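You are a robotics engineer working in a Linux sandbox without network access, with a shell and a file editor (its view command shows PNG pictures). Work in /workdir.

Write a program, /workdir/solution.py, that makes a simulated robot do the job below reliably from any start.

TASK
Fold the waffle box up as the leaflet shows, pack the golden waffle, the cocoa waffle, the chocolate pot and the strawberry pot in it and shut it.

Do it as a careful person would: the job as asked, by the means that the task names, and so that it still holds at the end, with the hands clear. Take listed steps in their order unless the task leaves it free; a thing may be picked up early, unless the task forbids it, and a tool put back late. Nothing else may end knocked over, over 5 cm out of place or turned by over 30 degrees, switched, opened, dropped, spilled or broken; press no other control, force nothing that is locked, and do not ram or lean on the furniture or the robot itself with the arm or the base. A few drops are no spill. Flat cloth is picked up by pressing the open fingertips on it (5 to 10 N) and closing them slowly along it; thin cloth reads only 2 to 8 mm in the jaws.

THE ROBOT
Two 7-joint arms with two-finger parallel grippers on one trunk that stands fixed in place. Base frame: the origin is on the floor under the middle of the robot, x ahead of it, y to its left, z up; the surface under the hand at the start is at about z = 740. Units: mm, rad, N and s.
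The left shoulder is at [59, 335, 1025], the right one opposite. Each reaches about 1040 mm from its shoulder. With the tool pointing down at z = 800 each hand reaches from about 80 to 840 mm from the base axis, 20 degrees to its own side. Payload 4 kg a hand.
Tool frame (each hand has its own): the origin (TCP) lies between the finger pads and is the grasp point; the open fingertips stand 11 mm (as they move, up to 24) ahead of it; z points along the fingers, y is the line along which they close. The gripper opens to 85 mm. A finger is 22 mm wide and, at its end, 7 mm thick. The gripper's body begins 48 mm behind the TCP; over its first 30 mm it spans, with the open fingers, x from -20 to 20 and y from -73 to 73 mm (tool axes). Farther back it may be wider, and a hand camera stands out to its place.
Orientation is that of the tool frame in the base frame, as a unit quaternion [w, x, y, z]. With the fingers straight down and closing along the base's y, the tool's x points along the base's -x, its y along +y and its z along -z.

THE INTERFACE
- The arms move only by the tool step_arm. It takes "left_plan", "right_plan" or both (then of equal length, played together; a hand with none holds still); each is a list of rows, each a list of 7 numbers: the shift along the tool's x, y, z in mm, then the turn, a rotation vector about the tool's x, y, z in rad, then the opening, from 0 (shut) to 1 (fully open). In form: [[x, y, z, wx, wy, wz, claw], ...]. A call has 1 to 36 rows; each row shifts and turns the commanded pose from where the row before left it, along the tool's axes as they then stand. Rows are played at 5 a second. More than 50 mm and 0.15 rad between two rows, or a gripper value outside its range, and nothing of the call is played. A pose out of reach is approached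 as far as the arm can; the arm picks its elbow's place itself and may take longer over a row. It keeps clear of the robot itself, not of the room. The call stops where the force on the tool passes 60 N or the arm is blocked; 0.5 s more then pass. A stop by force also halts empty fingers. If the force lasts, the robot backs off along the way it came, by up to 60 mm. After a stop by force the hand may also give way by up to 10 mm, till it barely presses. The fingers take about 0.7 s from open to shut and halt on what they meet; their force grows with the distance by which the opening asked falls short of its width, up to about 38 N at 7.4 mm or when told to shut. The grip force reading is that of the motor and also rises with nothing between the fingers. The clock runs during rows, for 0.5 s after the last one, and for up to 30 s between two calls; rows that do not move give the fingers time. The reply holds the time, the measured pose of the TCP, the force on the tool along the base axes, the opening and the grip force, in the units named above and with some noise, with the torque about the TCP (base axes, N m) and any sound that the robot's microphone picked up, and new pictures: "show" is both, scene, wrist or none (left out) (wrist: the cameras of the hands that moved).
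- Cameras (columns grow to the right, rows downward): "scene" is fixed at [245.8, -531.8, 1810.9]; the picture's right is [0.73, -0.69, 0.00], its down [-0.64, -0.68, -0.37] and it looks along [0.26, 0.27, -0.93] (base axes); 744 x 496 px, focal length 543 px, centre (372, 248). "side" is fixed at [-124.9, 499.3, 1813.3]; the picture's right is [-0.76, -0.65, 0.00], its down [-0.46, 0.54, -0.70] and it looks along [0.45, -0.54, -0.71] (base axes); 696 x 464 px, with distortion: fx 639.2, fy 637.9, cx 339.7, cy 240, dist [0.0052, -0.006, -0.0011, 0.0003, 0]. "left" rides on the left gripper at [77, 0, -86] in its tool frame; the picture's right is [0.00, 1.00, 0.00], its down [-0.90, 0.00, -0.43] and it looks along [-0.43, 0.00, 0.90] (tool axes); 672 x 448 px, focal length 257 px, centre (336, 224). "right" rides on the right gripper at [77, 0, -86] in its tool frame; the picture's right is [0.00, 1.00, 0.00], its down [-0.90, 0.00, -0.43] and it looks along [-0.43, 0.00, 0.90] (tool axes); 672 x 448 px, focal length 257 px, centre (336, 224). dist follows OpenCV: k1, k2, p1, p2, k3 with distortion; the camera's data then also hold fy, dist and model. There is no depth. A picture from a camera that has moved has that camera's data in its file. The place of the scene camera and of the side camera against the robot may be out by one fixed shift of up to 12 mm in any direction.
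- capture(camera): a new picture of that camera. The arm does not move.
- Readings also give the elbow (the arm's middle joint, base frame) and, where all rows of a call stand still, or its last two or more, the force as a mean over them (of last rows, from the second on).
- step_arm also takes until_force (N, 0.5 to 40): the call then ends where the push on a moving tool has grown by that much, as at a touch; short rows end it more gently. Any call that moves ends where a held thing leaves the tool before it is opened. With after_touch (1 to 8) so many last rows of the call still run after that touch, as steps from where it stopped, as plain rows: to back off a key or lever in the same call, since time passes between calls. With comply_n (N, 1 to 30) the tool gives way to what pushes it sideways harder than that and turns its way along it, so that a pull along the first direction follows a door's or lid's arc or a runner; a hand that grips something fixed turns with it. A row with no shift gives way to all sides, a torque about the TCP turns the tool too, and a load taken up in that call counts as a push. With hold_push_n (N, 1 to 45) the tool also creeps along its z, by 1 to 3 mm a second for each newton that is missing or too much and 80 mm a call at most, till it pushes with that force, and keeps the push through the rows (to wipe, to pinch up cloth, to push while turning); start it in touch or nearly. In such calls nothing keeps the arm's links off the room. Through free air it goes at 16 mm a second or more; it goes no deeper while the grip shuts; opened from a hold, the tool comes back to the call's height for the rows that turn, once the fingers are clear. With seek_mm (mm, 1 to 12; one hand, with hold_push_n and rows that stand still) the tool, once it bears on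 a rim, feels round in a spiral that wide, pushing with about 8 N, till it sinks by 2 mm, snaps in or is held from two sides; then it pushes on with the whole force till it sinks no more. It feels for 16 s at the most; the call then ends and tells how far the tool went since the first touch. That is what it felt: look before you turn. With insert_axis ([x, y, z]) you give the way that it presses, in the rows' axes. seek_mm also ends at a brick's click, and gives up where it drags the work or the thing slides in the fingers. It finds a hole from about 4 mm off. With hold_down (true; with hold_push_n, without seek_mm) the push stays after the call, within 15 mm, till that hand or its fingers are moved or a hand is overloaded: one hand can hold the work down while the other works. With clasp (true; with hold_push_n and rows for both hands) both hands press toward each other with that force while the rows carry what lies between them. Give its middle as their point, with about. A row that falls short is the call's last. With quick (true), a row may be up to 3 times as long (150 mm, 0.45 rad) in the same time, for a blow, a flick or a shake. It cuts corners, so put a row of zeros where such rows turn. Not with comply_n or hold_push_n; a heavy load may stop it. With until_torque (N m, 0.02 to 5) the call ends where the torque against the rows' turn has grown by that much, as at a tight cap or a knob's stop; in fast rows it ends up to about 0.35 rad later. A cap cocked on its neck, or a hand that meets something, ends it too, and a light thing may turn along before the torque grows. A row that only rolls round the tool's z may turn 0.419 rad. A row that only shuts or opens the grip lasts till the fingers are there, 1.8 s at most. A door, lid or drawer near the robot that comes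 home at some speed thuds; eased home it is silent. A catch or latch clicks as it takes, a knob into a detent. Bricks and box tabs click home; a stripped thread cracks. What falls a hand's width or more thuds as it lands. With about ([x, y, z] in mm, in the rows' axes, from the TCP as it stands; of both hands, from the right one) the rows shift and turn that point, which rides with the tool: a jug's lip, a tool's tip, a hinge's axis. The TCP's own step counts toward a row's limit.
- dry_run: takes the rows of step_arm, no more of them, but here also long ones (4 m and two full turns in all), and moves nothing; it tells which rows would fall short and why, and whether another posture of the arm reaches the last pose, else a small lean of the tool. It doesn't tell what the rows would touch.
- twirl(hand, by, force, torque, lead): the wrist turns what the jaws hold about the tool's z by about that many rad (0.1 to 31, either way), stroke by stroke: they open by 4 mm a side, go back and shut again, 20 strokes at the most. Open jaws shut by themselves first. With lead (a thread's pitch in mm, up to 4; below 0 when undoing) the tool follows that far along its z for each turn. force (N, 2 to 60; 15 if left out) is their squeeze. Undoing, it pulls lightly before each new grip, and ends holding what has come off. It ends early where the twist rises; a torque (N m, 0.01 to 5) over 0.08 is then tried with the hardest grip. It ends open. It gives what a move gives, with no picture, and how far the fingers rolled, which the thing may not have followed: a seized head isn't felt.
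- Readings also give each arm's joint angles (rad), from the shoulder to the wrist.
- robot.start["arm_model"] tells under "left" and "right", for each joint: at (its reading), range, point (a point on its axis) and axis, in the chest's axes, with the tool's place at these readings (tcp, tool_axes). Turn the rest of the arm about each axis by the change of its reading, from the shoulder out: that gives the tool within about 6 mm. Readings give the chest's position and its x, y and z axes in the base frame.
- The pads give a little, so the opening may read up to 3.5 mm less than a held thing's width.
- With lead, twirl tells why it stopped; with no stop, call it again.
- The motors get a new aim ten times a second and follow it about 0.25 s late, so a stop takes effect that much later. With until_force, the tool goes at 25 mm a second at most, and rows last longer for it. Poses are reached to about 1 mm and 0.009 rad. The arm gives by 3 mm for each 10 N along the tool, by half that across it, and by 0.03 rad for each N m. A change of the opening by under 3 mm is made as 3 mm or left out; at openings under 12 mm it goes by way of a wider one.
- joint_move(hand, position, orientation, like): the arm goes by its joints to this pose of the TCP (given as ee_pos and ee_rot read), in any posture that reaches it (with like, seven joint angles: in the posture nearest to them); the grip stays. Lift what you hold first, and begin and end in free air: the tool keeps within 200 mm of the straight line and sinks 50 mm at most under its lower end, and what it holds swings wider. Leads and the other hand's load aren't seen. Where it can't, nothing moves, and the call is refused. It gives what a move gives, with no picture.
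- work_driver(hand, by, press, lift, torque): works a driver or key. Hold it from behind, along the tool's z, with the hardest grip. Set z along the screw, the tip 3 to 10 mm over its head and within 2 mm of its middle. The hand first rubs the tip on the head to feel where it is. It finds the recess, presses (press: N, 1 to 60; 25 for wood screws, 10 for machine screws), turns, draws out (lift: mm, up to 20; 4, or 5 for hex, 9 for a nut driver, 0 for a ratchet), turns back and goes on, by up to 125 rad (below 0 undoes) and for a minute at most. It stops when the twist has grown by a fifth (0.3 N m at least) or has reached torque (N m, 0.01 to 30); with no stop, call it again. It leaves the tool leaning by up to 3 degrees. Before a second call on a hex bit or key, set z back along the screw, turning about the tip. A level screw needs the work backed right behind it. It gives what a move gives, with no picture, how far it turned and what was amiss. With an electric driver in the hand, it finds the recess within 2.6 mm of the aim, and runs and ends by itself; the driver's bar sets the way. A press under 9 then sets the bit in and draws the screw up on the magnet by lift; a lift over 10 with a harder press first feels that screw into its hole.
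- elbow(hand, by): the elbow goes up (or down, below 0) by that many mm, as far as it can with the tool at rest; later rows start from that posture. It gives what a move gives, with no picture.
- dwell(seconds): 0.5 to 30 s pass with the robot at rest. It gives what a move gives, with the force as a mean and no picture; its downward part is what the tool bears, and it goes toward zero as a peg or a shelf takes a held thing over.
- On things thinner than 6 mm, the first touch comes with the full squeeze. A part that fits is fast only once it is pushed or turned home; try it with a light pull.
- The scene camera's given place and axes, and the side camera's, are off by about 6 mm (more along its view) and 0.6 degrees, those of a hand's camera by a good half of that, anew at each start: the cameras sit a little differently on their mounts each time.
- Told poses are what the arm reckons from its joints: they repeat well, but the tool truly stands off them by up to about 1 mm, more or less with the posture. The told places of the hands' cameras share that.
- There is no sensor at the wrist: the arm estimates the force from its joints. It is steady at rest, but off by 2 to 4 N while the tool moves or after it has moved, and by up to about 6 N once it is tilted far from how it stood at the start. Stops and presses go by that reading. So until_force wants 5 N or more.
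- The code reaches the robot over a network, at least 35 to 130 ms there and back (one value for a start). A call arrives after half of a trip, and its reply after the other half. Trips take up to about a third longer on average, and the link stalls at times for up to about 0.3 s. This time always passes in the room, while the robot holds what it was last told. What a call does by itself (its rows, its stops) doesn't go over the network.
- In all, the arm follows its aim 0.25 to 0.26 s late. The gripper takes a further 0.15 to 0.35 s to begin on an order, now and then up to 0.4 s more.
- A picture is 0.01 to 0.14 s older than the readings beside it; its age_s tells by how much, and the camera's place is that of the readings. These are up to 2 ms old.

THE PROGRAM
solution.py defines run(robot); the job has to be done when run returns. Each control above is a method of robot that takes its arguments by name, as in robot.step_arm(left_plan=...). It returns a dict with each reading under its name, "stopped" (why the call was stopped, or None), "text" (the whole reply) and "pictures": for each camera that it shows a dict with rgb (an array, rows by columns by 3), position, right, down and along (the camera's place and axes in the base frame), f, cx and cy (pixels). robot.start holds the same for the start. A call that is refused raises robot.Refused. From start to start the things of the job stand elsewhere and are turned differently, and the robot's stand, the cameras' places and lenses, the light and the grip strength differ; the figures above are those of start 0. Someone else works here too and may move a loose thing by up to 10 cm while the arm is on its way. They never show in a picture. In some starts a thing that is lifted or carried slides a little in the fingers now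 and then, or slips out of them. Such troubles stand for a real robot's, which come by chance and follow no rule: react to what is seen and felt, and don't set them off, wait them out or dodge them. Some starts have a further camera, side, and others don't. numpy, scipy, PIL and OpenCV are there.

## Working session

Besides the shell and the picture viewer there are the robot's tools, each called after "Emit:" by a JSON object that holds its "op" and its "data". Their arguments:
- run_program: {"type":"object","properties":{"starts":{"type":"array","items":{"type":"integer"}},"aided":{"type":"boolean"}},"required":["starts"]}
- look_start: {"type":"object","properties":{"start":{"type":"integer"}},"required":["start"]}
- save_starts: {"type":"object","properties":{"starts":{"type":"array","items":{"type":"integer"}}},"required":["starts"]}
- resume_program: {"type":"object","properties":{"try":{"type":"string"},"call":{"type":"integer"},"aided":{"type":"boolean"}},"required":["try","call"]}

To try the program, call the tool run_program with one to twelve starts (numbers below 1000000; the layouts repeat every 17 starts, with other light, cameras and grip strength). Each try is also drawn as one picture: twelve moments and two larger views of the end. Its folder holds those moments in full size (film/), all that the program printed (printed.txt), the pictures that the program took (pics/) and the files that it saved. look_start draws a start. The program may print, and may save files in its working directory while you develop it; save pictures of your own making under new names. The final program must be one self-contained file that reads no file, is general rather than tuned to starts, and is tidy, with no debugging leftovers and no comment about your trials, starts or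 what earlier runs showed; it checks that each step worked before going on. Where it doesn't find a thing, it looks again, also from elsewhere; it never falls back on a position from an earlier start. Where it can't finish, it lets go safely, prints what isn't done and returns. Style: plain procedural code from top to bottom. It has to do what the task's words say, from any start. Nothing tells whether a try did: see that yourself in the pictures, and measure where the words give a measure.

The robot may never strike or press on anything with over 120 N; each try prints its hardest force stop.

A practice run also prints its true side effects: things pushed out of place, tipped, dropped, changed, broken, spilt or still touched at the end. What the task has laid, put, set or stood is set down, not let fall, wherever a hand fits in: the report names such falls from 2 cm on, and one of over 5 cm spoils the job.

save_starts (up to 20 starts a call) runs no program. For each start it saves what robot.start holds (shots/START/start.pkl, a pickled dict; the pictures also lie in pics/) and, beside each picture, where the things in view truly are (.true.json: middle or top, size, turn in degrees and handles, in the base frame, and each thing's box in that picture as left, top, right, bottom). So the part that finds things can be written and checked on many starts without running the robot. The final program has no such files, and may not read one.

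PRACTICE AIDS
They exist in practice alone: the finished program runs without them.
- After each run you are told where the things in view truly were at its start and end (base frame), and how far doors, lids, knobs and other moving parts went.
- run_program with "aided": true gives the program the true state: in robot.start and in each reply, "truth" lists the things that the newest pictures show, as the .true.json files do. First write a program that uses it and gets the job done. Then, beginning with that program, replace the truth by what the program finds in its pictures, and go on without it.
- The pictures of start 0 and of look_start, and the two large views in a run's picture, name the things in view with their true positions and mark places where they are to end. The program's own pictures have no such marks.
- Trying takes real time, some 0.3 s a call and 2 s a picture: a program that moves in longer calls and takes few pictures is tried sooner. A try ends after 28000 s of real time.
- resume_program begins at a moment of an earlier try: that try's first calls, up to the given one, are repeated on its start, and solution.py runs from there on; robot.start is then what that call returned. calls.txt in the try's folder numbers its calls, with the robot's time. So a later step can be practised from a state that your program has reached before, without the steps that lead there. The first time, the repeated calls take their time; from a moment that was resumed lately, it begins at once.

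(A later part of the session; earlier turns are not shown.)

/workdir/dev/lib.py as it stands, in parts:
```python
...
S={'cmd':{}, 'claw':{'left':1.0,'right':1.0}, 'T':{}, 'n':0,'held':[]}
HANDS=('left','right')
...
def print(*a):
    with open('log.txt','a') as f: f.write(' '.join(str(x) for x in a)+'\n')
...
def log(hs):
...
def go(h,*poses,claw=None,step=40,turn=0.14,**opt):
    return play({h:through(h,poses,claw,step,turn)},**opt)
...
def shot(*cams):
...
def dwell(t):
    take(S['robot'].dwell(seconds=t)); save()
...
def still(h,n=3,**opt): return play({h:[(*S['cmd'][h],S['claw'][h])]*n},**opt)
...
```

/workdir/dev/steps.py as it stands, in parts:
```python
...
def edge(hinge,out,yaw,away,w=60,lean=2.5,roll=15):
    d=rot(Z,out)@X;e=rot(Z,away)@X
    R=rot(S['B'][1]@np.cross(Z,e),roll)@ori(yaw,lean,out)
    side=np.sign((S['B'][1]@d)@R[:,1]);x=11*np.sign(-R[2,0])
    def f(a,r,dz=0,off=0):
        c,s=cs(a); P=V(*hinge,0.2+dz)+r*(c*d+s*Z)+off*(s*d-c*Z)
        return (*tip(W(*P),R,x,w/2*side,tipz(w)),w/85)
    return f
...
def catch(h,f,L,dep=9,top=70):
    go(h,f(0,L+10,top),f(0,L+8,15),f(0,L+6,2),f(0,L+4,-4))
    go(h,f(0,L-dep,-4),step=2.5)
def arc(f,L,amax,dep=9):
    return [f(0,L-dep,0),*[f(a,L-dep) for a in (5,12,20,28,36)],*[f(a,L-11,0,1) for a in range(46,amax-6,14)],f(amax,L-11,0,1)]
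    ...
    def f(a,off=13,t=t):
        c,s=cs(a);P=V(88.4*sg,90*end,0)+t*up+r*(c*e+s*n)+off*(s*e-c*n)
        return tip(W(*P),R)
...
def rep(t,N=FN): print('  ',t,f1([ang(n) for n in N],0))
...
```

View /workdir/v/a.png

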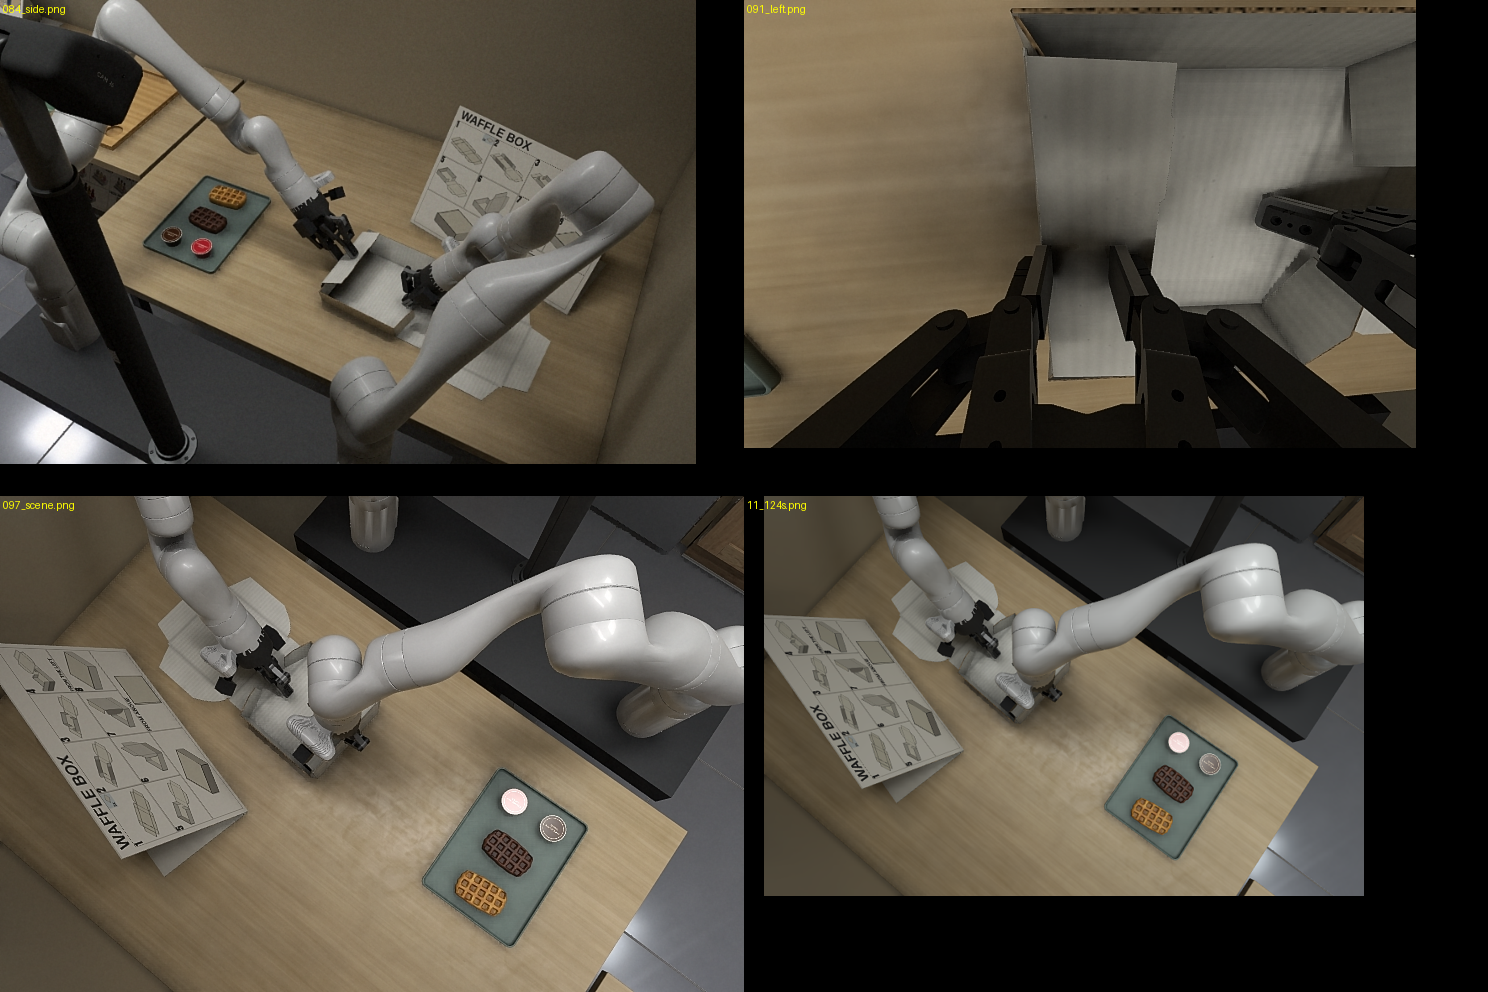

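```bash
cd /workdir; for n in 022 023 024 025; do echo == $n; cut -c1-190 runs/$n*/log.txt; done; sed -n '/^def main/,$p' runs/024*/solution.py; sed -n '/^def main/,$p' runs/025*/solution.py;  sed -n '/^def main/,$p' runs/018*/solution.py
```

```text
== 022
#15 t=33 R p=118.4,0.4,23.9 err=1.1,0.5,3.7 e=0.7 F=0.1,0.5,6.7 w=60.9
#16 t=34 R p=112.2,0.3,23.6 err=4.9,0.3,3.4 e=1.2 F=6.5,1.8,3.1 w=61.1
#17 t=38 R p=36.3,-0.1,59.5 err=-0.6,-0.0,0.3 e=0.3 F=1.3,-1.1,0.7 w=60.5
#18 shot box [444.0, -179.0, 741.0] 176.0 tilt 0 bw=0 fw=0 iw=-0 lbe=0 lfe=0 ls=7 rbe=0 rfe=0 rs=0 wt=-0 
#19 t=40 R p=98.6,0.7,111.1 err=-0.7,0.7,1.2 e=0.2 F=0.7,1.7,1.6 w=60.5
#20 t=41 R p=118.2,0.5,24.0 err=0.9,0.5,3.8 e=0.4 F=0.9,1.1,6.7 w=60.9
#21 t=43 R p=112.4,0.3,23.8 err=5.1,0.3,3.6 e=1.0 F=6.8,0.3,3.9 w=61.1
#22 t=46 R p=36.4,0.1,60.6 err=-0.5,0.2,1.4 e=0.1 F=3.4,2.1,0.5 w=60.5
#23 shot box [444.0, -180.0, 741.0] 176.0 tilt 0 bw=0 fw=0 iw=-0 lbe=0 lfe=0 ls=123 rbe=0 rfe=0 rs=0 wt=-0 
#24 t=49 R p=98.9,0.8,110.4 err=-0.4,0.9,0.5 e=0.1 F=-0.0,0.3,0.3 w=60.1
#25 t=50 R p=119.6,0.5,23.8 err=2.3,0.5,3.6 e=0.5 F=1.3,0.2,8.3 w=60.9
#26 t=52 R p=110.6,-0.2,23.9 err=3.3,-0.2,3.7 e=0.9 F=3.3,0.8,6.3 w=60.9
#27 t=55 R p=36.8,0.2,59.7 err=-0.1,0.2,0.5 e=0.2 F=3.3,-0.9,1.7 w=60.5
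#28 shot box [445.0, -180.0, 741.0] 176.0 tilt 0 bw=0 fw=0 iw=-0 lbe=0 lfe=0 ls=124 rbe=0 rfe=0 rs=0 wt=-0 
#29 t=57 R p=98.5,0.7,110.1 err=-0.8,0.7,0.2 e=0.1 F=0.4,1.5,0.5 w=60.1
#30 shot box [445.0, -180.0, 741.0] 176.0 tilt 0 bw=0 fw=0 iw=-0 lbe=0 lfe=0 ls=64 rbe=0 rfe=0 rs=0 wt=-0 
#31 t=60 R p=-119.1,-0.3,23.7 err=-1.8,-0.2,3.5 e=0.7 F=-1.8,1.2,12.6 w=61.1
#32 t=61 R p=-112.1,-0.2,23.3 err=-4.8,-0.1,3.1 e=1.0 F=-6.1,1.5,12.7 w=61.5
#33 t=65 R p=-36.5,-0.3,59.6 err=0.4,-0.3,0.4 e=0.2 F=1.3,0.3,0.8 w=60.5
#34 shot box [445.0, -180.0, 741.0] 176.0 tilt 0 bw=0 fw=0 iw=-0 lbe=0 lfe=0 ls=64 rbe=0 rfe=0 rs=4 wt=-0 
#35 t=66 R p=-99.9,-0.2,110.4 err=-0.6,-0.1,0.5 e=0.3 F=0.8,0.6,1.2 w=60.5
#36 t=68 R p=-119.6,0.4,23.6 err=-2.3,0.4,3.4 e=0.6 F=-2.6,2.3,10.3 w=61.1
#37 t=70 R p=-112.3,0.0,23.4 err=-5.0,0.1,3.2 e=1.2 F=-6.5,1.4,10.6 w=61.5
#38 t=73 R p=-37.3,-0.1,59.5 err=-0.4,-0.0,0.3 e=0.3 F=-0.6,0.9,0.5 w=60.5
#39 shot box [445.0, -181.0, 741.0] 176.0 tilt 0 bw=0 fw=0 iw=-0 lbe=0 lfe=0 ls=64 rbe=0 rfe=0 rs=5 wt=-0 
#40 t=75 R p=-99.8,0.5,110.8 err=-0.5,0.6,0.9 e=0.3 F=-0.3,0.8,0.7 w=60.5
#41 t=76 R p=-118.3,0.6,23.8 err=-1.0,0.6,3.6 e=0.4 F=-0.9,1.9,11.2 w=60.9
#42 t=78 R p=-111.8,0.5,23.3 err=-4.5,0.5,3.1 e=1.0 F=-6.5,1.7,12.3 w=61.5
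#43 t=82 R p=-36.8,0.6,60.0 err=0.0,0.6,0.8 e=0.3 F=-1.4,0.9,2.3 w=60.5
#44 shot box [446.0, -181.0, 741.0] 176.0 tilt 0 bw=0 fw=0 iw=-0 lbe=0 lfe=0 ls=64 rbe=0 rfe=0 rs=121 wt=-0 
#45 t=83 R p=-100.0,0.4,111.6 err=-0.7,0.4,1.7 e=0.2 F=1.5,0.9,0.3 w=60.5
#46 shot box [446.0, -181.0, 741.0] 176.0 tilt 0 bw=0 fw=0 iw=-0 lbe=0 lfe=0 ls=64 rbe=0 rfe=0 rs=60 wt=-0 
frame 446.0,-181.2,740.0 -4.3 5
#47 t=87 R p=-123.8,-132.9,43.1 err=-0.1,0.1,1.2 e=0.1 F=1.2,0.7,1.3 w=0.0
#48 t=89 R p=-64.6,-107.3,66.8 err=-0.1,0.7,0.9 e=0.3 F=-0.6,0.4,0.5 w=0.0
#49 shot box [446.0, -181.0, 741.0] 176.0 tilt 0 bw=0 fw=0 iw=-0 lfe=0 ls=64 rbe=-2 rfe=0 rlw=0 rs=44 wt=-0 
#50 t=90 R p=-72.1,-68.3,64.1 err=-0.5,0.4,1.1 e=0.2 F=0.3,0.9,0.9 w=0.0
#51 shot box [446.0, -181.0, 741.0] 176.0 tilt 0 bw=0 fw=0 iw=-0 lbe=0 lfe=0 ls=64 rbe=-2 rfe=0 rs=44 wt=-0 
#52 t=92 R p=-64.5,-107.5,136.8 err=-0.1,0.5,0.9 e=0.2 F=0.5,-0.4,1.7 w=0.0
#53 shot box [446.0, -181.0, 741.0] 176.0 tilt 0 bw=0 fw=0 iw=-0 lfe=0 ls=64 rbe=-2 rfe=0 rlw=0 rs=44 wt=-0 
#54 t=94 R p=123.8,-132.9,42.7 err=0.0,0.2,0.8 e=0.2 F=0.1,0.9,1.1 w=0.0
#55 t=96 R p=64.5,-108.2,67.1 err=0.1,-0.1,1.2 e=0.2 F=0.9,0.2,1.1 w=0.0
#56 shot box [446.0, -181.0, 741.0] 176.0 tilt 0 bw=0 fw=0 iw=-0 lbe=87 lfe=0 llw=0 ls=76 rfe=0 rs=44 wt=-0 
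#57 t=98 R p=71.3,-68.2,64.1 err=-0.3,0.5,1.1 e=0.2 F=0.2,-0.1,0.8 w=0.0
#58 shot box [446.0, -182.0, 741.0] 176.0 tilt 0 bw=0 fw=0 iw=-0 lbe=142 lfe=0 llw=0 ls=60 rfe=0 rs=44 wt=-0 
#59 t=99 R p=63.8,-107.9,137.3 err=-0.7,0.1,1.4 e=0.2 F=1.0,1.2,1.4 w=0.0
#60 shot box [446.0, -182.0, 741.0] 176.0 tilt 0 bw=0 fw=0 iw=-0 lbe=71 lfe=0 llw=0 ls=58 rfe=0 rs=44 wt=-0 
#62 shot box [446.0, -182.0, 741.0] 176.0 tilt 0 bw=0 fw=0 iw=-0 lbe=71 lfe=0 llw=0 ls=58 rfe=0 rs=44 wt=-0 
== 023
-1 0 card 0.5 finger -0.6 53.0 -4.7,0.5,2.2 61.1 35.6
-1 2 card 1.8 finger 0.9 52.9 -3.9,0.2,0.5 60.9 36.4
-1 4 card 3.0 finger 2.2 52.8 -4.4,-0.2,0.5 60.9 37.1
-1 7 card 5.2 finger 4.4 52.4 -3.4,-1.4,-0.5 60.9 37.9
-1 10 card 8.0 finger 7.2 52.5 -4.0,-1.8,0.0 60.9 38.7
-1 13 card 10.4 finger 9.8 51.9 -5.3,-1.9,0.8 60.9 39.4
-1 16 card 12.8 finger 12.4 52.0 -6.2,0.9,0.4 61.1 40.2
-1 19 card 0.0 finger 18.3 47.6 0.9,0.9,1.1 60.5 41.0
-1 22 card 0.0 finger 21.1 47.8 0.4,0.7,0.2 60.5 41.9
-1 25 card 0.0 finger 24.4 47.8 1.0,0.2,0.4 60.5 42.6
-1 28 card 0.0 finger 27.8 47.2 0.9,0.6,0.3 60.5 43.4
-1 31 card 0.0 finger 30.0 47.5 1.8,1.6,0.4 60.5 44.1
-1 35 card 0.0 finger 34.3 47.4 -0.1,1.0,0.5 60.5 44.9
1 0 card 2.4 finger 1.5 53.3 10.6,1.5,1.0 61.5 51.1
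1 2 card 4.4 finger 3.4 53.3 10.0,1.0,0.3 61.5 51.9
1 4 card 5.8 finger 5.1 53.4 9.0,-0.5,1.0 61.5 52.6
1 7 card 8.7 finger 7.6 53.2 9.6,1.4,0.6 61.5 53.4
1 10 card 10.1 finger 9.5 53.3 8.5,-0.3,0.3 61.5 54.2
1 13 card 13.7 finger 12.9 53.1 9.1,0.0,0.2 61.5 54.9
1 16 card 16.3 finger 15.8 53.1 8.2,0.4,0.5 61.1 55.7
1 19 card 19.2 finger 18.2 52.9 8.1,0.9,0.6 61.1 56.4
1 22 card 21.4 finger 20.9 52.6 8.0,1.6,0.8 61.5 57.2
1 25 card 23.9 finger 23.6 52.6 8.0,1.4,1.7 61.5 58.0
1 28 card 26.5 finger 25.9 52.4 8.1,-0.1,1.5 61.1 58.7
1 31 card 7.2 finger 31.2 46.6 1.1,0.3,1.5 60.5 59.6
1 35 card 7.2 finger 34.0 46.7 0.2,0.0,0.8 60.5 61.1
== 024
#15 t=33 R p=118.4,0.4,23.9 err=1.1,0.5,3.7 e=0.7 F=0.1,0.5,6.7 w=60.9
#16 t=34 R p=111.6,0.0,23.4 err=7.3,0.1,3.2 e=1.4 F=10.7,1.8,2.1 w=61.5
#17 t=38 R p=24.1,0.3,46.5 err=3.2,0.4,7.0 e=1.3 F=4.8,1.3,12.4 w=61.5
max 146.6
#18 t=41 R p=88.9,0.6,115.0 err=-0.1,0.6,-0.9 e=0.1 F=0.8,0.3,1.3 w=60.1
rest 73.3
#19 t=43 R p=-119.9,0.7,23.5 err=-2.6,0.7,3.3 e=0.6 F=-2.4,0.0,13.4 w=61.1
#20 t=45 R p=-112.2,0.3,23.0 err=-7.9,0.4,2.8 e=1.4 F=-8.7,1.7,12.7 w=62.4
#21 t=49 R p=-23.9,0.3,42.8 err=-2.9,0.3,3.3 e=1.0 F=-4.8,0.1,13.2 w=61.5
max 149.7
#22 t=51 R p=-89.2,0.5,116.2 err=-0.2,0.5,0.3 e=0.2 F=0.4,-0.4,1.5 w=60.1
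rest 75.5
#23 shot box [447.0, -181.0, 741.0] 176.0 tilt 0 bw=0 fw=0 iw=-0 lbe=-4 lfe=-4 ls=73 rbe=-9 rfe=-9 rs=76 wt=-0 
frame 446.6,-180.8,740.0 -4.1 5
#24 t=55 R p=-124.1,-131.1,49.6 err=0.6,0.0,0.8 e=0.3 F=1.2,-0.2,0.9 w=0.0
#25 t=58 R p=-65.9,-65.6,53.9 err=0.5,0.1,0.0 e=0.3 F=0.5,0.9,1.4 w=0.0
max 149.4 71.3
#26 t=59 R p=-56.5,-110.5,125.6 err=-0.3,0.6,0.8 e=0.4 F=0.2,1.0,0.3 w=0.0
rest 74.8 70.7
#27 t=62 R p=124.7,-131.2,49.3 err=0.0,-0.1,0.5 e=0.2 F=0.1,-0.1,1.1 w=0.0
#28 t=64 R p=66.4,-65.0,54.3 err=0.0,0.7,0.4 e=0.2 F=0.4,-0.8,1.5 w=0.0
max 148.9 68.2
#29 t=66 R p=56.3,-110.9,125.3 err=0.1,0.2,0.5 e=0.3 F=0.9,-0.4,0.4 w=0.0
rest 75.1 67.4
#30 t=67 R p=0.1,-108.3,174.4 err=0.1,0.1,1.5 e=0.4 F=0.4,0.2,1.2 w=0.0
#31 t=68 L p=-2.3,61.9,119.7 err=-3.2,0.1,-23.0 e=1.7 F=-2.3,-0.1,1.2 w=0.0
#32 t=70 L p=-2.6,154.6,133.1 err=-2.6,-0.5,-20.8 e=1.3 F=-2.9,0.5,1.0 w=0.0
#33 t=72 R p=0.7,-57.7,38.3 err=0.7,0.6,0.4 e=0.2 F=-0.5,0.9,1.0 w=0.0
#34 t=73 R p=0.2,-58.1,25.7 err=0.2,0.2,1.8 e=0.1 F=-0.0,0.1,5.8 w=0.0
#35 t=74 R p=0.4,-58.2,24.9 err=0.4,0.1,1.0 e=0.4 F=-5.5,-1.5,40.7 w=0.0
#36 shot box [446.0, -180.0, 741.0] 176.0 tilt 0 bw=0 fw=0 iw=-0 lbe=75 lfe=-4 ls=67 rbe=75 rfe=-9 rs=71 wt=-0 
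frame 446.4,-180.0,740.0 -4.0 5
#37 t=76 L p=-129.0,131.7,29.0 err=-4.3,0.6,-19.8 e=1.5 F=-1.0,-1.8,2.4 w=0.0
#38 t=79 L p=-70.3,67.1,31.7 err=-3.9,1.4,-22.2 e=1.5 F=-1.0,-0.7,1.9 w=0.0
max 165.3 73.4
#39 t=81 L p=-59.3,110.6,103.0 err=-3.0,-0.6,-21.8 e=1.5 F=-2.0,-2.0,0.7 w=0.0
rest 84.0 71.9
#40 t=83 L p=122.7,133.1,28.2 err=-2.0,2.0,-20.6 e=1.3 F=-1.0,-1.1,2.4 w=0.0
#41 t=86 L p=63.2,67.5,29.1 err=-3.2,1.8,-24.8 e=1.6 F=-1.8,-0.8,1.3 w=0.0
max -1.4 26.9
#42 t=88 L p=53.4,111.2,102.4 err=-2.8,-0.0,-22.4 e=1.5 F=-2.0,0.1,1.1 w=0.0
rest -1.4 27.0
#44 shot box [445.0, -180.0, 741.0] 177.0 tilt 0 bw=0 fw=0 iw=-0 lbe=75 lfe=-1 ls=27 rbe=74 rfe=84 rs=72 wt=-0 
== 025
#30 t=67 R p=0.6,-111.5,172.1 err=0.6,-0.1,0.6 e=0.4 F=0.7,0.3,2.0 w=0.0
#31 t=68 L p=-2.7,63.3,119.7 err=-0.2,-0.8,-23.0 e=1.2 F=-3.9,-0.6,0.2 w=0.0
#32 t=70 L p=0.9,155.2,152.3 err=0.9,0.1,-1.6 e=0.5 F=-1.9,-0.5,1.2 w=0.0
#33 t=72 R p=-0.0,-76.4,36.5 err=-0.0,0.1,-0.0 e=0.0 F=1.8,0.8,2.0 w=0.0
#34 t=74 R p=-0.4,-76.3,24.9 err=-0.4,0.1,2.4 e=0.1 F=-0.3,-0.7,7.6 w=0.0
#35 t=75 R p=-0.4,-76.3,23.6 err=-0.4,0.1,1.1 e=0.7 F=-3.6,-2.3,38.3 w=0.0
#36 shot box [447.0, -180.0, 741.0] 176.0 tilt 0 bw=0 fw=0 iw=-0 lbe=75 lfe=-4 ls=67 l=-0 rbe=75 rs=71 wt=-0 
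frame 446.6,-180.4,740.0 -4.1 5
#37 t=78 L p=-125.6,130.7,27.6 err=0.2,-0.4,0.3 e=0.4 F=-2.6,-1.1,-0.4 w=0.0
#38 t=80 L p=-70.5,65.9,47.6 err=0.3,0.2,0.3 e=0.3 F=-1.0,-1.5,1.6 w=0.0
max 157.0 69.7
#39 t=82 L p=-61.3,111.6,119.2 err=-0.1,0.4,-1.6 e=0.3 F=-0.5,-0.9,2.0 w=0.0
rest 79.6 68.2
#40 t=84 L p=126.5,129.9,25.8 err=0.6,-1.1,-1.5 e=0.3 F=-1.2,-1.5,0.5 w=0.0
#41 t=88 L p=70.8,65.4,46.9 err=-0.0,-0.3,-0.4 e=0.3 F=-4.4,-0.0,0.8 w=0.0
max 155.9 64.3
#42 t=90 L p=61.5,111.3,118.8 err=0.3,0.2,-2.0 e=0.3 F=-2.1,-0.3,0.7 w=0.0
rest 82.1 64.1
#43 shot box [447.0, -180.0, 741.0] 176.0 tilt 0 bw=0 fw=0 iw=-0 lbe=75 lfe=82 ls=64 rbe=75 rfe=80 rs=68 wt=-0 
frame 446.6,-180.0,740.0 -4.0 5
#44 t=92 L p=5.0,185.0,24.9 err=0.5,1.0,3.2 e=0.2 F=-4.6,3.6,9.7 w=51.7
#45 t=94 L p=6.3,177.8,24.4 err=1.8,6.8,2.7 e=1.1 F=-4.4,11.2,12.6 w=52.7
#46 t=96 L p=6.5,158.4,63.9 err=1.9,9.1,3.2 e=1.3 F=-6.3,13.9,13.8 w=53.1
60 -0,7,42,64,68,82,80
#47 t=98 L p=4.6,103.8,64.3 err=0.1,-0.6,-1.1 e=0.1 F=-3.7,1.1,1.4 w=50.8
120 3,11,110,64,68,82,80
#48 t=99 L p=4.5,82.4,33.4 err=-0.0,-1.7,-0.2 e=0.2 F=-2.9,1.1,4.9 w=50.8
176 -0,17,156,64,68,82,80
#49 shot box [447.0, -180.0, 741.0] 176.0 tilt 0 bw=0 fw=-0 iw=156 lbe=75 lfe=82 ls=64 rbe=75 rfe=80 rs=68 wt=17 
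#50 t=101 L p=4.0,155.8,107.8 err=-0.5,-0.2,-1.6 e=0.4 F=-2.2,0.1,0.1 w=50.4
rest 0,4,80,64,68,82,80
#52 shot box [447.0, -180.0, 741.0] 176.0 tilt 0 bw=0 fw=0 iw=80 lbe=75 lfe=82 ls=64 rbe=75 rfe=80 rs=68 wt=4 
def main():
    S['quiet']=0;S['q']=0
    side(1)
    side(-1)
    shot('scene');true_frame()
    ear('right',-1,-1,180)
    ear('right',1,-1,180)
    Rh=ori(180,20,-90)
    go('right',tip(W(0,-100,150),Rh))
    unhold('left')
    go('left',tip(W(0,150,130),ori(180,12,90)))
    hold('right',0,-50,Rh)
    shot('scene');true_frame()
    ear('left',-1,1,180)
    ear('left',1,1,180)
    shot('scene','side')
def main():
    S['quiet']=0;S['q']=0
    Rh=ori(180,28,-90)
    go('right',tip(W(0,-100,150),Rh))
    unhold('left')
    go('left',tip(W(0,150,130),ori(180,12,90)))
    hold('right',0,-65,Rh)
    shot('scene');true_frame()
    ear('left',-1,1,180)
    ear('left',1,1,180)
    shot('scene');true_frame()
    front()
def main():
    S['q']=1
    R=ori(90)
    go('right',tip(W(0,-40,20),R,z=11.4),tip(W(100,-60,200),R))
    shot('scene','right');true_frame()
    Rh=ori(180,30,90)
    go('left',tip(W(0,50,100),Rh),claw=0)
    hold('left',0,50,Rh)
    shot('scene');true_frame()
    S['q']=0
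    L=53.1
    for yaw,lean,w,down,roll in ((90,2,85,-5,0),(90,4,40,-5,0),(90,2,85,-3,0),(90,2.5,60,-4,15),(270,2,85,-3,0),(270,4,40,-1.3,0)):
        print('--',yaw,lean,w,down,roll)
        f=padpose((88.4,-20),0,yaw,lean,w,roll)
        go('right',f(0,L+10,60),f(0,L+9,15),f(0,L+8,2),f(0,L+7,down))
        go('right',f(0,L-3,down),step=2.5)
        go('right',f(0,L-6,down),step=2.5)
        go('right',f(0,L-6,0),*[f(a,L-6) for a in (3,7,12)])
        shot('right')
        go('right',f(12,L+10),f(0,L+10,60))
        go('right',f(0,L-15,30),f(0,L-15,0),f(0,L-15,0),f(0,L-15,60))
```

```bash
cd /workdir; cat > dev/e1.py <<'E'
SN=('left side','right side','left front ear','right front ear','left back ear','right back ear','front wall','back wall')
def main():
    S['q']=0;S['quiet']=0
    for sg in (1,-1):
        L=53.1;f=edge((88.4*sg,-5),90-90*sg,90,-90,lean=5)
        catch('right',f,L)
        go('right',*arc(f,L,160));rep('160',SN)
        if sg>0:
            for dz in (-5,-10,-15,-20):
                go('right',f(160,L-11,dz,1),f(160,L-11,dz,1));rep(dz,SN)
            shot('right')
        else:
            for k in range(3):
                dwell(5);rep('dwell',SN)
        go('right',f(135,L-8),f(110,L-8),f(100,L-5),f(95,L+2),f(90,L+15),f(90,L+15,30));rep('rest',SN)
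        dwell(5);rep('dwell',SN)
    shot('scene')
E
./mk dev/lib.py dev/steps.py dev/e1.py -r 018 14
```

```text
runs/018_start12 state at 14
```

Emit:
{"op": "resume_program", "data": {"try": "018_start12", "call": 14, "aided": true}}

```text
start 12: the program ran to its end; ended at 56 s after 14 calls; force stops 1, the hardest at 60 N; side effects: waffle box is still touched; picture: runs/030_start12/film.png
truly, at the start (base frame, mm): waffle box middle [427.0, -95.0, 741.0], turned 173.0 degrees; golden waffle middle [527.0, 274.0, 754.0], turned -84.0 degrees; waffle box inside top [427.0, -96.0, 742.0], turned 173.0 degrees; cocoa waffle middle [439.0, 272.0, 754.0], turned -93.0 degrees; chocolate pot middle [353.0, 312.0, 755.0], turned -89.0 degrees; strawberry pot middle [355.0, 228.0, 755.0], turned -89.0 degrees; waffle box right front ear middle [328.0, 38.0, 741.0], turned to -0.0 degrees (shut 90.0, open 0.0); waffle box front wall middle [442.0, 23.0, 741.0], turned to -0.0 degrees (shut 90.0, open 0.0); waffle box wall top middle [446.0, 53.0, 741.0], turned to -0.0 degrees (shut 90.0, open 0.0); waffle box inner wall middle [450.0, 81.0, 741.0], turned to -0.0 degrees (shut 90.0, open 0.0); waffle box right side middle [312.0, -80.0, 741.0], turned to -0.0 degrees (shut 90.0, open 0.0); order tray middle [442.0, 272.0, 746.0], turned -89.0 degrees; waffle box left front ear middle [557.0, 8.0, 741.0], turned to -0.0 degrees (shut 90.0, open 0.0); waffle box left side middle [542.0, -110.0, 741.0], turned to -0.0 degrees (shut 90.0, open 0.0); waffle box right back ear middle [298.0, -198.0, 741.0], turned to 0.0 degrees (shut 90.0, open 0.0); waffle box back wall middle [412.0, -213.0, 741.0], turned to -0.0 degrees (shut 90.0,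 open 0.0)
truly, at the end (base frame, mm): waffle box middle [447.0, -181.0, 741.0], turned 176.0 degrees; golden waffle middle [527.0, 274.0, 754.0], turned -84.0 degrees; waffle box inside top [447.0, -182.0, 742.0], turned 176.0 degrees; cocoa waffle middle [439.0, 272.0, 754.0], turned -93.0 degrees; chocolate pot middle [353.0, 312.0, 755.0], turned -89.0 degrees; strawberry pot middle [355.0, 228.0, 755.0], turned -89.0 degrees; waffle box right side middle [332.0, -173.0, 741.0], turned to 0.4 degrees (shut 90.0, open 0.0); waffle box front wall middle [455.0, -62.0, 741.0], turned to 0.1 degrees (shut 90.0, open 0.0); waffle box wall top middle [457.0, -33.0, 741.0], turned to -0.1 degrees (shut 90.0, open 0.0); waffle box left side middle [534.0, -187.0, 768.0], turned to 91.8 degrees (shut 90.0, open 0.0); waffle box inner wall middle [459.0, -4.0, 741.0], turned to -0.1 degrees (shut 90.0, open 0.0); waffle box left front ear middle [561.0, -77.0, 768.0], turned to -39.8 degrees (shut 90.0, open 0.0); waffle box right front ear middle [340.0, -54.0, 741.0], turned to 0.2 degrees (shut 90.0, open 0.0); waffle box right back ear middle [324.0, -291.0, 741.0], turned to 0.4 degrees (shut 90.0, open 0.0); waffle box back wall middle [439.0, -300.0, 741.0], turned to 0.0 degrees (shut 90.0, open 0.0); waffle box left back ear middle [546.0, -300.0, 768.0], turned to -41.6 degrees (shut 90.0, open 0.0)
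truly, parts that move: waffle box right front ear turns from 90 (shut) to 0 (open) degrees: -0 at the start, -0 to 0.3 on the way, 0.2 at the end; waffle box front wall turns from 90 (shut) to 0 (open) degrees: -0 at the start, -0 to 0.1 on the way, 0.1 at the end; waffle box wall top turns from 90 (shut) to 0 (open) degrees: -0 at the start, -0.1 to -0 on the way, -0.1 at the end; waffle box inner wall turns from 90 (shut) to 0 (open) degrees: -0 at the start, -0.1 to -0 on the way, -0.1 at the end; waffle box right side turns from 90 (shut) to 0 (open) degrees: -0 at the start, -0 to 0.5 on the way, 0.4 at the end; waffle box left front ear turns from 90 (shut) to 0 (open) degrees: -0 at the start, -79.3 to 0.3 on the way, -39.8 at the end; waffle box left side turns from 90 (shut) to 0 (open) degrees: -0 at the start, -0 to 164.7 on the way, 91.8 at the end; waffle box right back ear turns from 90 (shut) to 0 (open) degrees: 0 at the start, 0 to 0.4 on the way, 0.4 at the end
```

```bash
cd /workdir; ./lg
```

```text
runs/030_start12
#15 t=33 R p=118.4,0.4,23.9 err=1.1,0.5,3.7 e=0.7 F=0.1,0.5,6.7 w=60.9
#16 t=34 R p=111.6,0.0,23.4 err=7.3,0.1,3.2 e=1.4 F=10.7,1.8,2.1 w=61.5
#17 t=38 R p=24.1,0.3,46.5 err=3.2,0.4,7.0 e=1.3 F=4.8,1.3,12.4 w=61.5
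   160 147,0,-14,0,-14,0,0,0
#18 t=39 R p=24.9,0.9,41.1 err=3.9,0.9,6.6 e=1.3 F=5.9,1.2,13.1 w=61.9
   -5 153,0,-34,0,-34,0,0,0
#19 t=40 R p=23.0,0.8,34.7 err=2.0,0.8,5.2 e=1.0 F=4.1,1.3,11.8 w=61.9
   -10 163,0,-72,0,-73,0,0,0
#20 t=41 R p=26.2,1.5,31.7 err=5.2,1.5,7.2 e=1.5 F=5.7,1.1,12.8 w=62.8
   -15 164,0,-75,0,-80,0,0,0
#21 t=42 R p=28.7,2.1,28.1 err=7.7,2.1,8.6 e=1.8 F=9.4,3.1,14.8 w=64.0
   -20 165,0,-79,0,-82,0,0,0
#22 shot box [444.0, -179.0, 741.0] 176.0 tilt 0 bw=0 fw=0 iw=-0 lbe=-82 lfe=-79 ls=165 rbe=0 rfe=0 rs=0 wt=-0 
#23 t=45 R p=60.1,0.2,122.0 err=-0.1,0.3,-0.3 e=0.2 F=-1.0,0.5,0.0 w=60.5
   rest 92,0,-40,0,-42,0,0,0
   dwell 92,0,-40,0,-42,0,0,0
#25 t=53 R p=-119.8,-0.0,23.2 err=-2.5,0.0,3.0 e=0.5 F=-1.7,1.6,12.5 w=61.5
#26 t=55 R p=-112.1,-0.5,23.1 err=-7.8,-0.4,2.9 e=1.6 F=-9.4,1.3,12.7 w=62.4
#27 t=56 R p=-110.7,-1.9,23.5 err=-89.7,-1.8,-16.0 e=1.4 F=-1.0,-0.2,2.7 w=60.5 STOP stopped in row 3 (left hand): the force on the tool passed its limit at 60 N (the readings
ABORT
#28 shot box [447.0, -181.0, 741.0] 176.0 tilt 0 bw=0 fw=0 iw=-0 lbe=-42 lfe=-40 ls=92 rbe=0 rfe=0 rs=0 wt=-0 
```

```bash
cd /workdir; cat > dev/e1.py <<'E'
SN=('left side','right side','left front ear','right front ear','left back ear','right back ear','front wall','back wall')
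def main():
    S['q']=0;S['quiet']=0
    for sg in (1,-1):
        L=53.1;f=edge((88.4*sg,-5),90-90*sg,90,-90,lean=5)
        catch('right',f,L)
        go('right',*arc(f,L,160));rep('160',SN)
        if sg>0:
            still('right',30);rep('still',SN);log(['left'])
        else:
            go('right',f(160,L-11,-5,1),f(160,L-11,-5,1));rep(-5,SN);log(['left'])
        go('right',f(135,L-8),f(110,L-8),f(100,L-5),f(95,L+2),f(90,L+15),f(90,L+15,30));rep('rest',SN);log(['left'])
    shot('scene')
E
./mk dev/lib.py dev/steps.py dev/e1.py -r 018 14
```

```text
runs/018_start12 state at 14
```

Emit:
{"op": "resume_program", "data": {"try": "018_start12", "call": 14, "aided": true}}

```text
start 12: the program ran to its end; ended at 59 s after 11 calls; force stops 0; side effects: waffle box is still touched; picture: runs/031_start12/film.png
truly, at the start (base frame, mm): waffle box middle [427.0, -95.0, 741.0], turned 173.0 degrees; golden waffle middle [527.0, 274.0, 754.0], turned -84.0 degrees; waffle box inside top [427.0, -96.0, 742.0], turned 173.0 degrees; cocoa waffle middle [439.0, 272.0, 754.0], turned -93.0 degrees; chocolate pot middle [353.0, 312.0, 755.0], turned -89.0 degrees; strawberry pot middle [355.0, 228.0, 755.0], turned -89.0 degrees; waffle box right front ear middle [328.0, 38.0, 741.0], turned to -0.0 degrees (shut 90.0, open 0.0); waffle box front wall middle [442.0, 23.0, 741.0], turned to -0.0 degrees (shut 90.0, open 0.0); waffle box wall top middle [446.0, 53.0, 741.0], turned to -0.0 degrees (shut 90.0, open 0.0); waffle box inner wall middle [450.0, 81.0, 741.0], turned to -0.0 degrees (shut 90.0, open 0.0); waffle box right side middle [312.0, -80.0, 741.0], turned to -0.0 degrees (shut 90.0, open 0.0); order tray middle [442.0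, 272.0, 746.0], turned -89.0 degrees; waffle box left front ear middle [557.0, 8.0, 741.0], turned to -0.0 degrees (shut 90.0, open 0.0); waffle box left side middle [542.0, -110.0, 741.0], turned to -0.0 degrees (shut 90.0, open 0.0); waffle box right back ear middle [298.0, -198.0, 741.0], turned to 0.0 degrees (shut 90.0, open 0.0); waffle box back wall middle [412.0, -213.0, 741.0], turned to -0.0 degrees (shut 90.0, open 0.0)
truly, at the end (base frame, mm): waffle box middle [446.0, -181.0, 741.0], turned 176.0 degrees; golden waffle middle [527.0, 274.0, 754.0], turned -84.0 degrees; waffle box inside top [446.0, -182.0, 742.0], turned 176.0 degrees; cocoa waffle middle [439.0, 272.0, 754.0], turned -93.0 degrees; chocolate pot middle [353.0, 312.0, 755.0], turned -89.0 degrees; strawberry pot middle [355.0, 228.0, 755.0], turned -89.0 degrees; waffle box front wall middle [455.0, -62.0, 741.0], turned to 0.1 degrees (shut 90.0, open 0.0); waffle box wall top middle [457.0, -33.0, 741.0], turned to -0.1 degrees (shut 90.0, open 0.0); waffle box left side middle [535.0, -187.0, 768.0], turned to 89.1 degrees (shut 90.0, open 0.0); waffle box left front ear middle [552.0, -71.0, 768.0], turned to -17.5 degrees (shut 90.0, open 0.0); waffle box inner wall middle [459.0, -4.0, 741.0], turned to -0.1 degrees (shut 90.0, open 0.0); waffle box right side middle [331.0, -172.0, 745.0], turned to 7.6 degrees (shut 90.0, open 0.0); waffle box right front ear middle [340.0, -54.0, 745.0], turned to 0.3 degrees (shut 90.0, open 0.0); waffle box right back ear middle [323.0, -291.0, 745.0], turned to 0.3 degrees (shut 90.0, open 0.0); waffle box back wall middle [438.0, -300.0, 741.0], turned to 0.1 degrees (shut 90.0, open 0.0); waffle box left back ear middle [535.0, -305.0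, 768.0], turned to -17.5 degrees (shut 90.0, open 0.0)
truly, parts that move: waffle box right front ear turns from 90 (shut) to 0 (open) degrees: -0 at the start, -0 to 0.3 on the way, 0.3 at the end; waffle box front wall turns from 90 (shut) to 0 (open) degrees: -0 at the start, -0 to 0.1 on the way, 0.1 at the end; waffle box wall top turns from 90 (shut) to 0 (open) degrees: -0 at the start, -0.1 to -0 on the way, -0.1 at the end; waffle box inner wall turns from 90 (shut) to 0 (open) degrees: -0 at the start, -0.1 to -0 on the way, -0.1 at the end; waffle box right side turns from 90 (shut) to 0 (open) degrees: -0 at the start, -0 to 7.6 on the way, 7.6 at the end; waffle box left front ear turns from 90 (shut) to 0 (open) degrees: -0 at the start, -41.7 to 0.3 on the way, -17.5 at the end; waffle box left side turns from 90 (shut) to 0 (open) degrees: -0 at the start, -0 to 153.4 on the way, 89.1 at the end; waffle box right back ear turns from 90 (shut) to 0 (open) degrees: 0 at the start, 0 to 0.3 on the way, 0.3 at the end
```

```bash
cd /workdir; ./lg
```

```text
runs/031_start12
#15 t=33 R p=118.4,0.4,23.9 err=1.1,0.5,3.7 e=0.7 F=0.1,0.5,6.7 w=60.9
#16 t=34 R p=111.6,0.0,23.4 err=7.3,0.1,3.2 e=1.4 F=10.7,1.8,2.1 w=61.5
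#17 t=38 R p=24.3,0.2,46.3 err=3.4,0.2,6.8 e=1.3 F=5.1,0.6,12.5 w=61.5
   160 147,0,-14,0,-14,0,0,0
#18 t=45 R p=21.8,-0.1,43.0 err=0.8,-0.1,3.5 e=0.8 F=2.9,0.1,7.8 w=60.9
   still 153,0,-42,0,-42,0,0,0
#18 t=45 L p=1.0,61.2,22.8 err=0.3,-0.7,0.1 e=0.3 F=-9.6,4.3,39.9 w=0.0
#19 t=47 R p=59.8,0.2,121.9 err=-0.4,0.2,-0.4 e=0.1 F=0.5,1.5,0.1 w=60.5
   rest 89,0,-18,0,-18,0,0,0
#19 t=47 L p=1.1,61.1,22.8 err=0.5,-0.8,0.1 e=0.4 F=-9.7,4.4,40.3 w=0.0
#20 t=50 R p=-119.8,-0.5,23.2 err=-2.5,-0.5,3.0 e=0.6 F=-2.4,0.1,14.6 w=61.5
#21 t=51 R p=-112.2,-0.5,22.9 err=-7.9,-0.4,2.7 e=1.6 F=-9.0,1.6,14.2 w=62.4
#22 t=56 R p=-21.3,-0.5,39.4 err=-0.3,-0.5,-0.1 e=0.0 F=0.6,-0.5,1.3 w=60.5
   160 89,8,-18,0,-18,0,0,0
#23 t=56 R p=-21.3,-0.0,35.0 err=-0.3,0.0,0.5 e=0.0 F=-0.1,1.1,1.0 w=60.5
   -5 89,8,-18,0,-18,0,0,0
#23 t=56 L p=3.1,59.9,22.7 err=2.5,-2.0,0.0 e=0.6 F=-8.7,3.3,39.3 w=0.0
#24 t=59 R p=-59.7,-0.5,122.3 err=0.5,-0.5,0.0 e=0.2 F=1.0,0.2,0.7 w=60.5
   rest 89,8,-18,0,-18,0,0,0
#24 t=59 L p=3.1,59.8,22.7 err=2.5,-2.1,0.0 e=0.6 F=-8.8,3.2,39.4 w=0.0
#25 shot box [446.0, -181.0, 741.0] 176.0 tilt 0 bw=0 fw=0 iw=-0 lbe=-18 lfe=-18 ls=89 rbe=0 rfe=0 rs=8 wt=-0 
```

```bash
cd /workdir
cat > dev/e1.py <<'E'
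SN=('left side','right side','left front ear','right front ear')
def main():
    S['q']=0;S['quiet']=1
    for sg in (1,-1):
        L=53.1;f=edge((88.4*sg,-5),90-90*sg,90,-90,lean=5)
        catch('right',f,L,12);log(['right'])
        go('right',f(0,L-12,0),*[f(a,L-12) for a in (6,14,22,22,22,22,22,22,22,22,22,22)]);rep('22',SN);log(['right'])
        go('right',f(22,L+6),f(10,L+8),f(0,L+6,2),f(0,L+4,-2));rep('rest',SN)
        go('right',f(0,L-7,-2),step=2.5);rep('catch',SN);log(['right'])
        am=135 if sg>0 else 145
        go('right',*arc(f,L,am,7));rep('max',SN)
        for t in (0.5,2,4,8,16):
            dwell(t);rep('held %.1f'%t,SN)
            go('right',f(110,L-8),f(90,L-8),f(70,L-8),f(55,L-8));rep('  rest',SN)
            if t<16: go('right',f(80,L-11),f(100,L-11),f(120,L-11,0,1),f(am,L-11,0,1))
        go('right',f(55,L+15),f(55,L+15,40))
    shot('scene')
E
./mk dev/lib.py dev/steps.py dev/e1.py -r 018 14
```

```text
runs/018_start12 state at 14
```

Emit:
{"op": "resume_program", "data": {"try": "018_start12", "call": 14, "aided": true}}

```text
start 12: the program ran to its end; ended at 97 s after 25 calls; force stops 1, the hardest at 60 N; side effects: waffle box is still touched; picture: runs/032_start12/film.png
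truly, at the start (base frame, mm): waffle box middle [427.0, -95.0, 741.0], turned 173.0 degrees; golden waffle middle [527.0, 274.0, 754.0], turned -84.0 degrees; waffle box inside top [427.0, -96.0, 742.0], turned 173.0 degrees; cocoa waffle middle [439.0, 272.0, 754.0], turned -93.0 degrees; chocolate pot middle [353.0, 312.0, 755.0], turned -89.0 degrees; strawberry pot middle [355.0, 228.0, 755.0], turned -89.0 degrees; waffle box right front ear middle [328.0, 38.0, 741.0], turned to -0.0 degrees (shut 90.0, open 0.0); waffle box front wall middle [442.0, 23.0, 741.0], turned to -0.0 degrees (shut 90.0, open 0.0); waffle box wall top middle [446.0, 53.0, 741.0], turned to -0.0 degrees (shut 90.0, open 0.0); waffle box inner wall middle [450.0, 81.0, 741.0], turned to -0.0 degrees (shut 90.0, open 0.0); waffle box right side middle [312.0, -80.0, 741.0], turned to -0.0 degrees (shut 90.0, open 0.0); order tray middle [442.0, 272.0, 746.0], turned -89.0 degrees; waffle box left front ear middle [557.0, 8.0, 741.0], turned to -0.0 degrees (shut 90.0, open 0.0); waffle box left side middle [542.0, -110.0, 741.0], turned to -0.0 degrees (shut 90.0, open 0.0); waffle box right back ear middle [298.0, -198.0, 741.0], turned to 0.0 degrees (shut 90.0, open 0.0); waffle box back wall middle [412.0, -213.0, 741.0], turned to -0.0 degrees (shut 90.0, open 0.0)
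truly, at the end (base frame, mm): waffle box middle [448.0, -182.0, 741.0], turned 176.0 degrees; golden waffle middle [527.0, 274.0, 754.0], turned -84.0 degrees; waffle box inside top [448.0, -183.0, 742.0], turned 176.0 degrees; cocoa waffle middle [439.0, 272.0, 754.0], turned -93.0 degrees; chocolate pot middle [353.0, 312.0, 755.0], turned -89.0 degrees; strawberry pot middle [355.0, 228.0, 755.0], turned -89.0 degrees; waffle box right side middle [333.0, -173.0, 741.0], turned to 0.0 degrees (shut 90.0, open 0.0); waffle box front wall middle [457.0, -63.0, 741.0], turned to 0.1 degrees (shut 90.0, open 0.0); waffle box wall top middle [459.0, -34.0, 741.0], turned to -0.0 degrees (shut 90.0, open 0.0); waffle box left front ear middle [550.0, -70.0, 767.0], turned to 0.0 degrees (shut 90.0, open 0.0); waffle box left side middle [541.0, -189.0, 768.0], turned to 79.7 degrees (shut 90.0, open 0.0); waffle box inner wall middle [462.0, -5.0, 741.0], turned to -0.0 degrees (shut 90.0, open 0.0); waffle box right front ear middle [342.0, -55.0, 741.0], turned to 0.2 degrees (shut 90.0, open 0.0); waffle box right back ear middle [324.0, -292.0, 741.0], turned to 0.4 degrees (shut 90.0, open 0.0); waffle box back wall middle [439.0, -301.0, 741.0], turned to 0.0 degrees (shut 90.0, open 0.0); waffle box left back ear middle [532.0, -307.0, 767.0], turned to 0.1 degrees (shut 90.0, open 0.0)
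truly, parts that move: waffle box right front ear turns from 90 (shut) to 0 (open) degrees: -0 at the start, -0 to 0.3 on the way, 0.2 at the end; waffle box front wall turns from 90 (shut) to 0 (open) degrees: -0 at the start, -0 to 0.1 on the way, 0.1 at the end; waffle box wall top turns from 90 (shut) to 0 (open) degrees: -0 at the start, -0.1 to -0 on the way, -0 at the end; waffle box inner wall turns from 90 (shut) to 0 (open) degrees: -0 at the start, -0.1 to -0 on the way, -0 at the end; waffle box right side turns from 90 (shut) to 0 (open) degrees: -0 at the start, -0 to 0.5 on the way, 0 at the end; waffle box left front ear turns from 90 (shut) to 0 (open) degrees: -0 at the start, -0 to 0.3 on the way, 0 at the end; waffle box left side turns from 90 (shut) to 0 (open) degrees: -0 at the start, -0 to 134.5 on the way, 79.7 at the end; waffle box right back ear turns from 90 (shut) to 0 (open) degrees: 0 at the start, 0 to 0.4 on the way, 0.4 at the end
```

```bash
cd /workdir; ./lg
```

```text
runs/032_start12
   22 22,0,0,0
   rest 6,0,0,0
   catch 6,0,0,0
   max 133,0,0,0
   held 0.5 133,0,0,0
     rest 70,0,0,0
   held 2.0 133,0,0,0
     rest 75,0,0,0
   held 4.0 133,0,0,0
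     rest 78,0,0,0
   held 8.0 134,0,0,0
     rest 80,0,0,0
   held 16.0 134,0,0,0
     rest 80,0,0,0
ABORT
#39 shot box [448.0, -182.0, 741.0] 176.0 tilt 0 bw=0 fw=0 iw=-0 lbe=0 lfe=0 ls=80 rbe=0 rfe=0 rs=0 wt=-0 
```

```bash
cd /workdir; python3 -c "
import json
for l in open('runs/030_start12/joints.jsonl'):
    d=json.loads(l);print(d['left_ee_pos'],d['left_wrist_force'],d['left_wrist_torque'],d['right_wrist_force'],d['left_gripper_width'])
"; cat runs/030*/printed.txt; tail -8 runs/032*/calls.txt | cut -c1-300; cat runs/032*/printed.txt
```

```text
[449.0, -116.6, 762.8] [-9.6, 6.0, 40.3] [0.78, 0.01, 0.0] [0.1, 0.5, 6.7] 0.0
[449.0, -116.7, 762.8] [-10.1, 6.2, 40.7] [0.79, -0.01, 0.01] [10.8, 1.0, 2.1] 0.0
[448.9, -117.0, 762.8] [-9.5, 5.2, 40.0] [0.8, 0.0, -0.05] [4.9, 0.9, 12.4] 0.0
[448.9, -117.0, 762.8] [-9.4, 5.4, 39.9] [0.76, 0.01, -0.05] [6.0, 0.8, 13.1] 0.0
[448.9, -117.1, 762.8] [-9.5, 5.5, 40.1] [0.73, 0.01, -0.03] [4.2, 1.0, 11.8] 0.0
[448.9, -117.2, 762.8] [-9.4, 5.2, 39.8] [0.73, 0.0, -0.03] [5.8, 0.7, 12.8] 0.0
[448.9, -117.2, 762.8] [-9.4, 5.0, 40.0] [0.75, 0.01, -0.04] [9.6, 2.4, 14.8] 0.0
[449.1, -117.4, 762.8] [-9.3, 5.1, 40.0] [0.72, 0.03, -0.04] [-1.0, 0.6, 0.0] 0.0
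[449.3, -118.2, 762.6] [-8.7, 3.7, 39.3] [0.74, 0.0, 0.0] [-1.6, 1.7, 12.5] 0.0
[449.4, -118.3, 762.6] [-8.3, 3.5, 38.9] [0.72, 0.0, -0.02] [-9.3, 2.0, 12.7] 0.0
[451.1, -119.5, 765.5] [-3.7, 0.1, 5.3] [0.48, -0.47, 0.17] [-1.0, -0.1, 2.7] 5.7
32 71.9 s step_arm
33 88.5 s dwell
34 89.8 s step_arm
35 91.5 s step_arm
36 94.1 s step_arm
37 96.2 s step_arm
38 97.2 s step_arm
39 97.3 s capture
```

```bash
cd /workdir
cat > dev/e1.py <<'E'
SN=('left side','right side','left front ear','right front ear')
def main():
    S['q']=0;S['quiet']=0
    sg=-1
    L=53.1;f=edge((88.4*sg,-5),90-90*sg,90,-90,lean=5)
    log(HANDS)
    try:
        for a in (0,3,6,10,14,18,22):
            go('right',f(a,L-12));log(['left']);rep(a,SN)
    except Abort:
        print(S['r']['text'])
    shot('left','right')
E
./mk dev/lib.py dev/steps.py dev/e1.py -r 032 37
```

```text
runs/032_start12 state at 37
```

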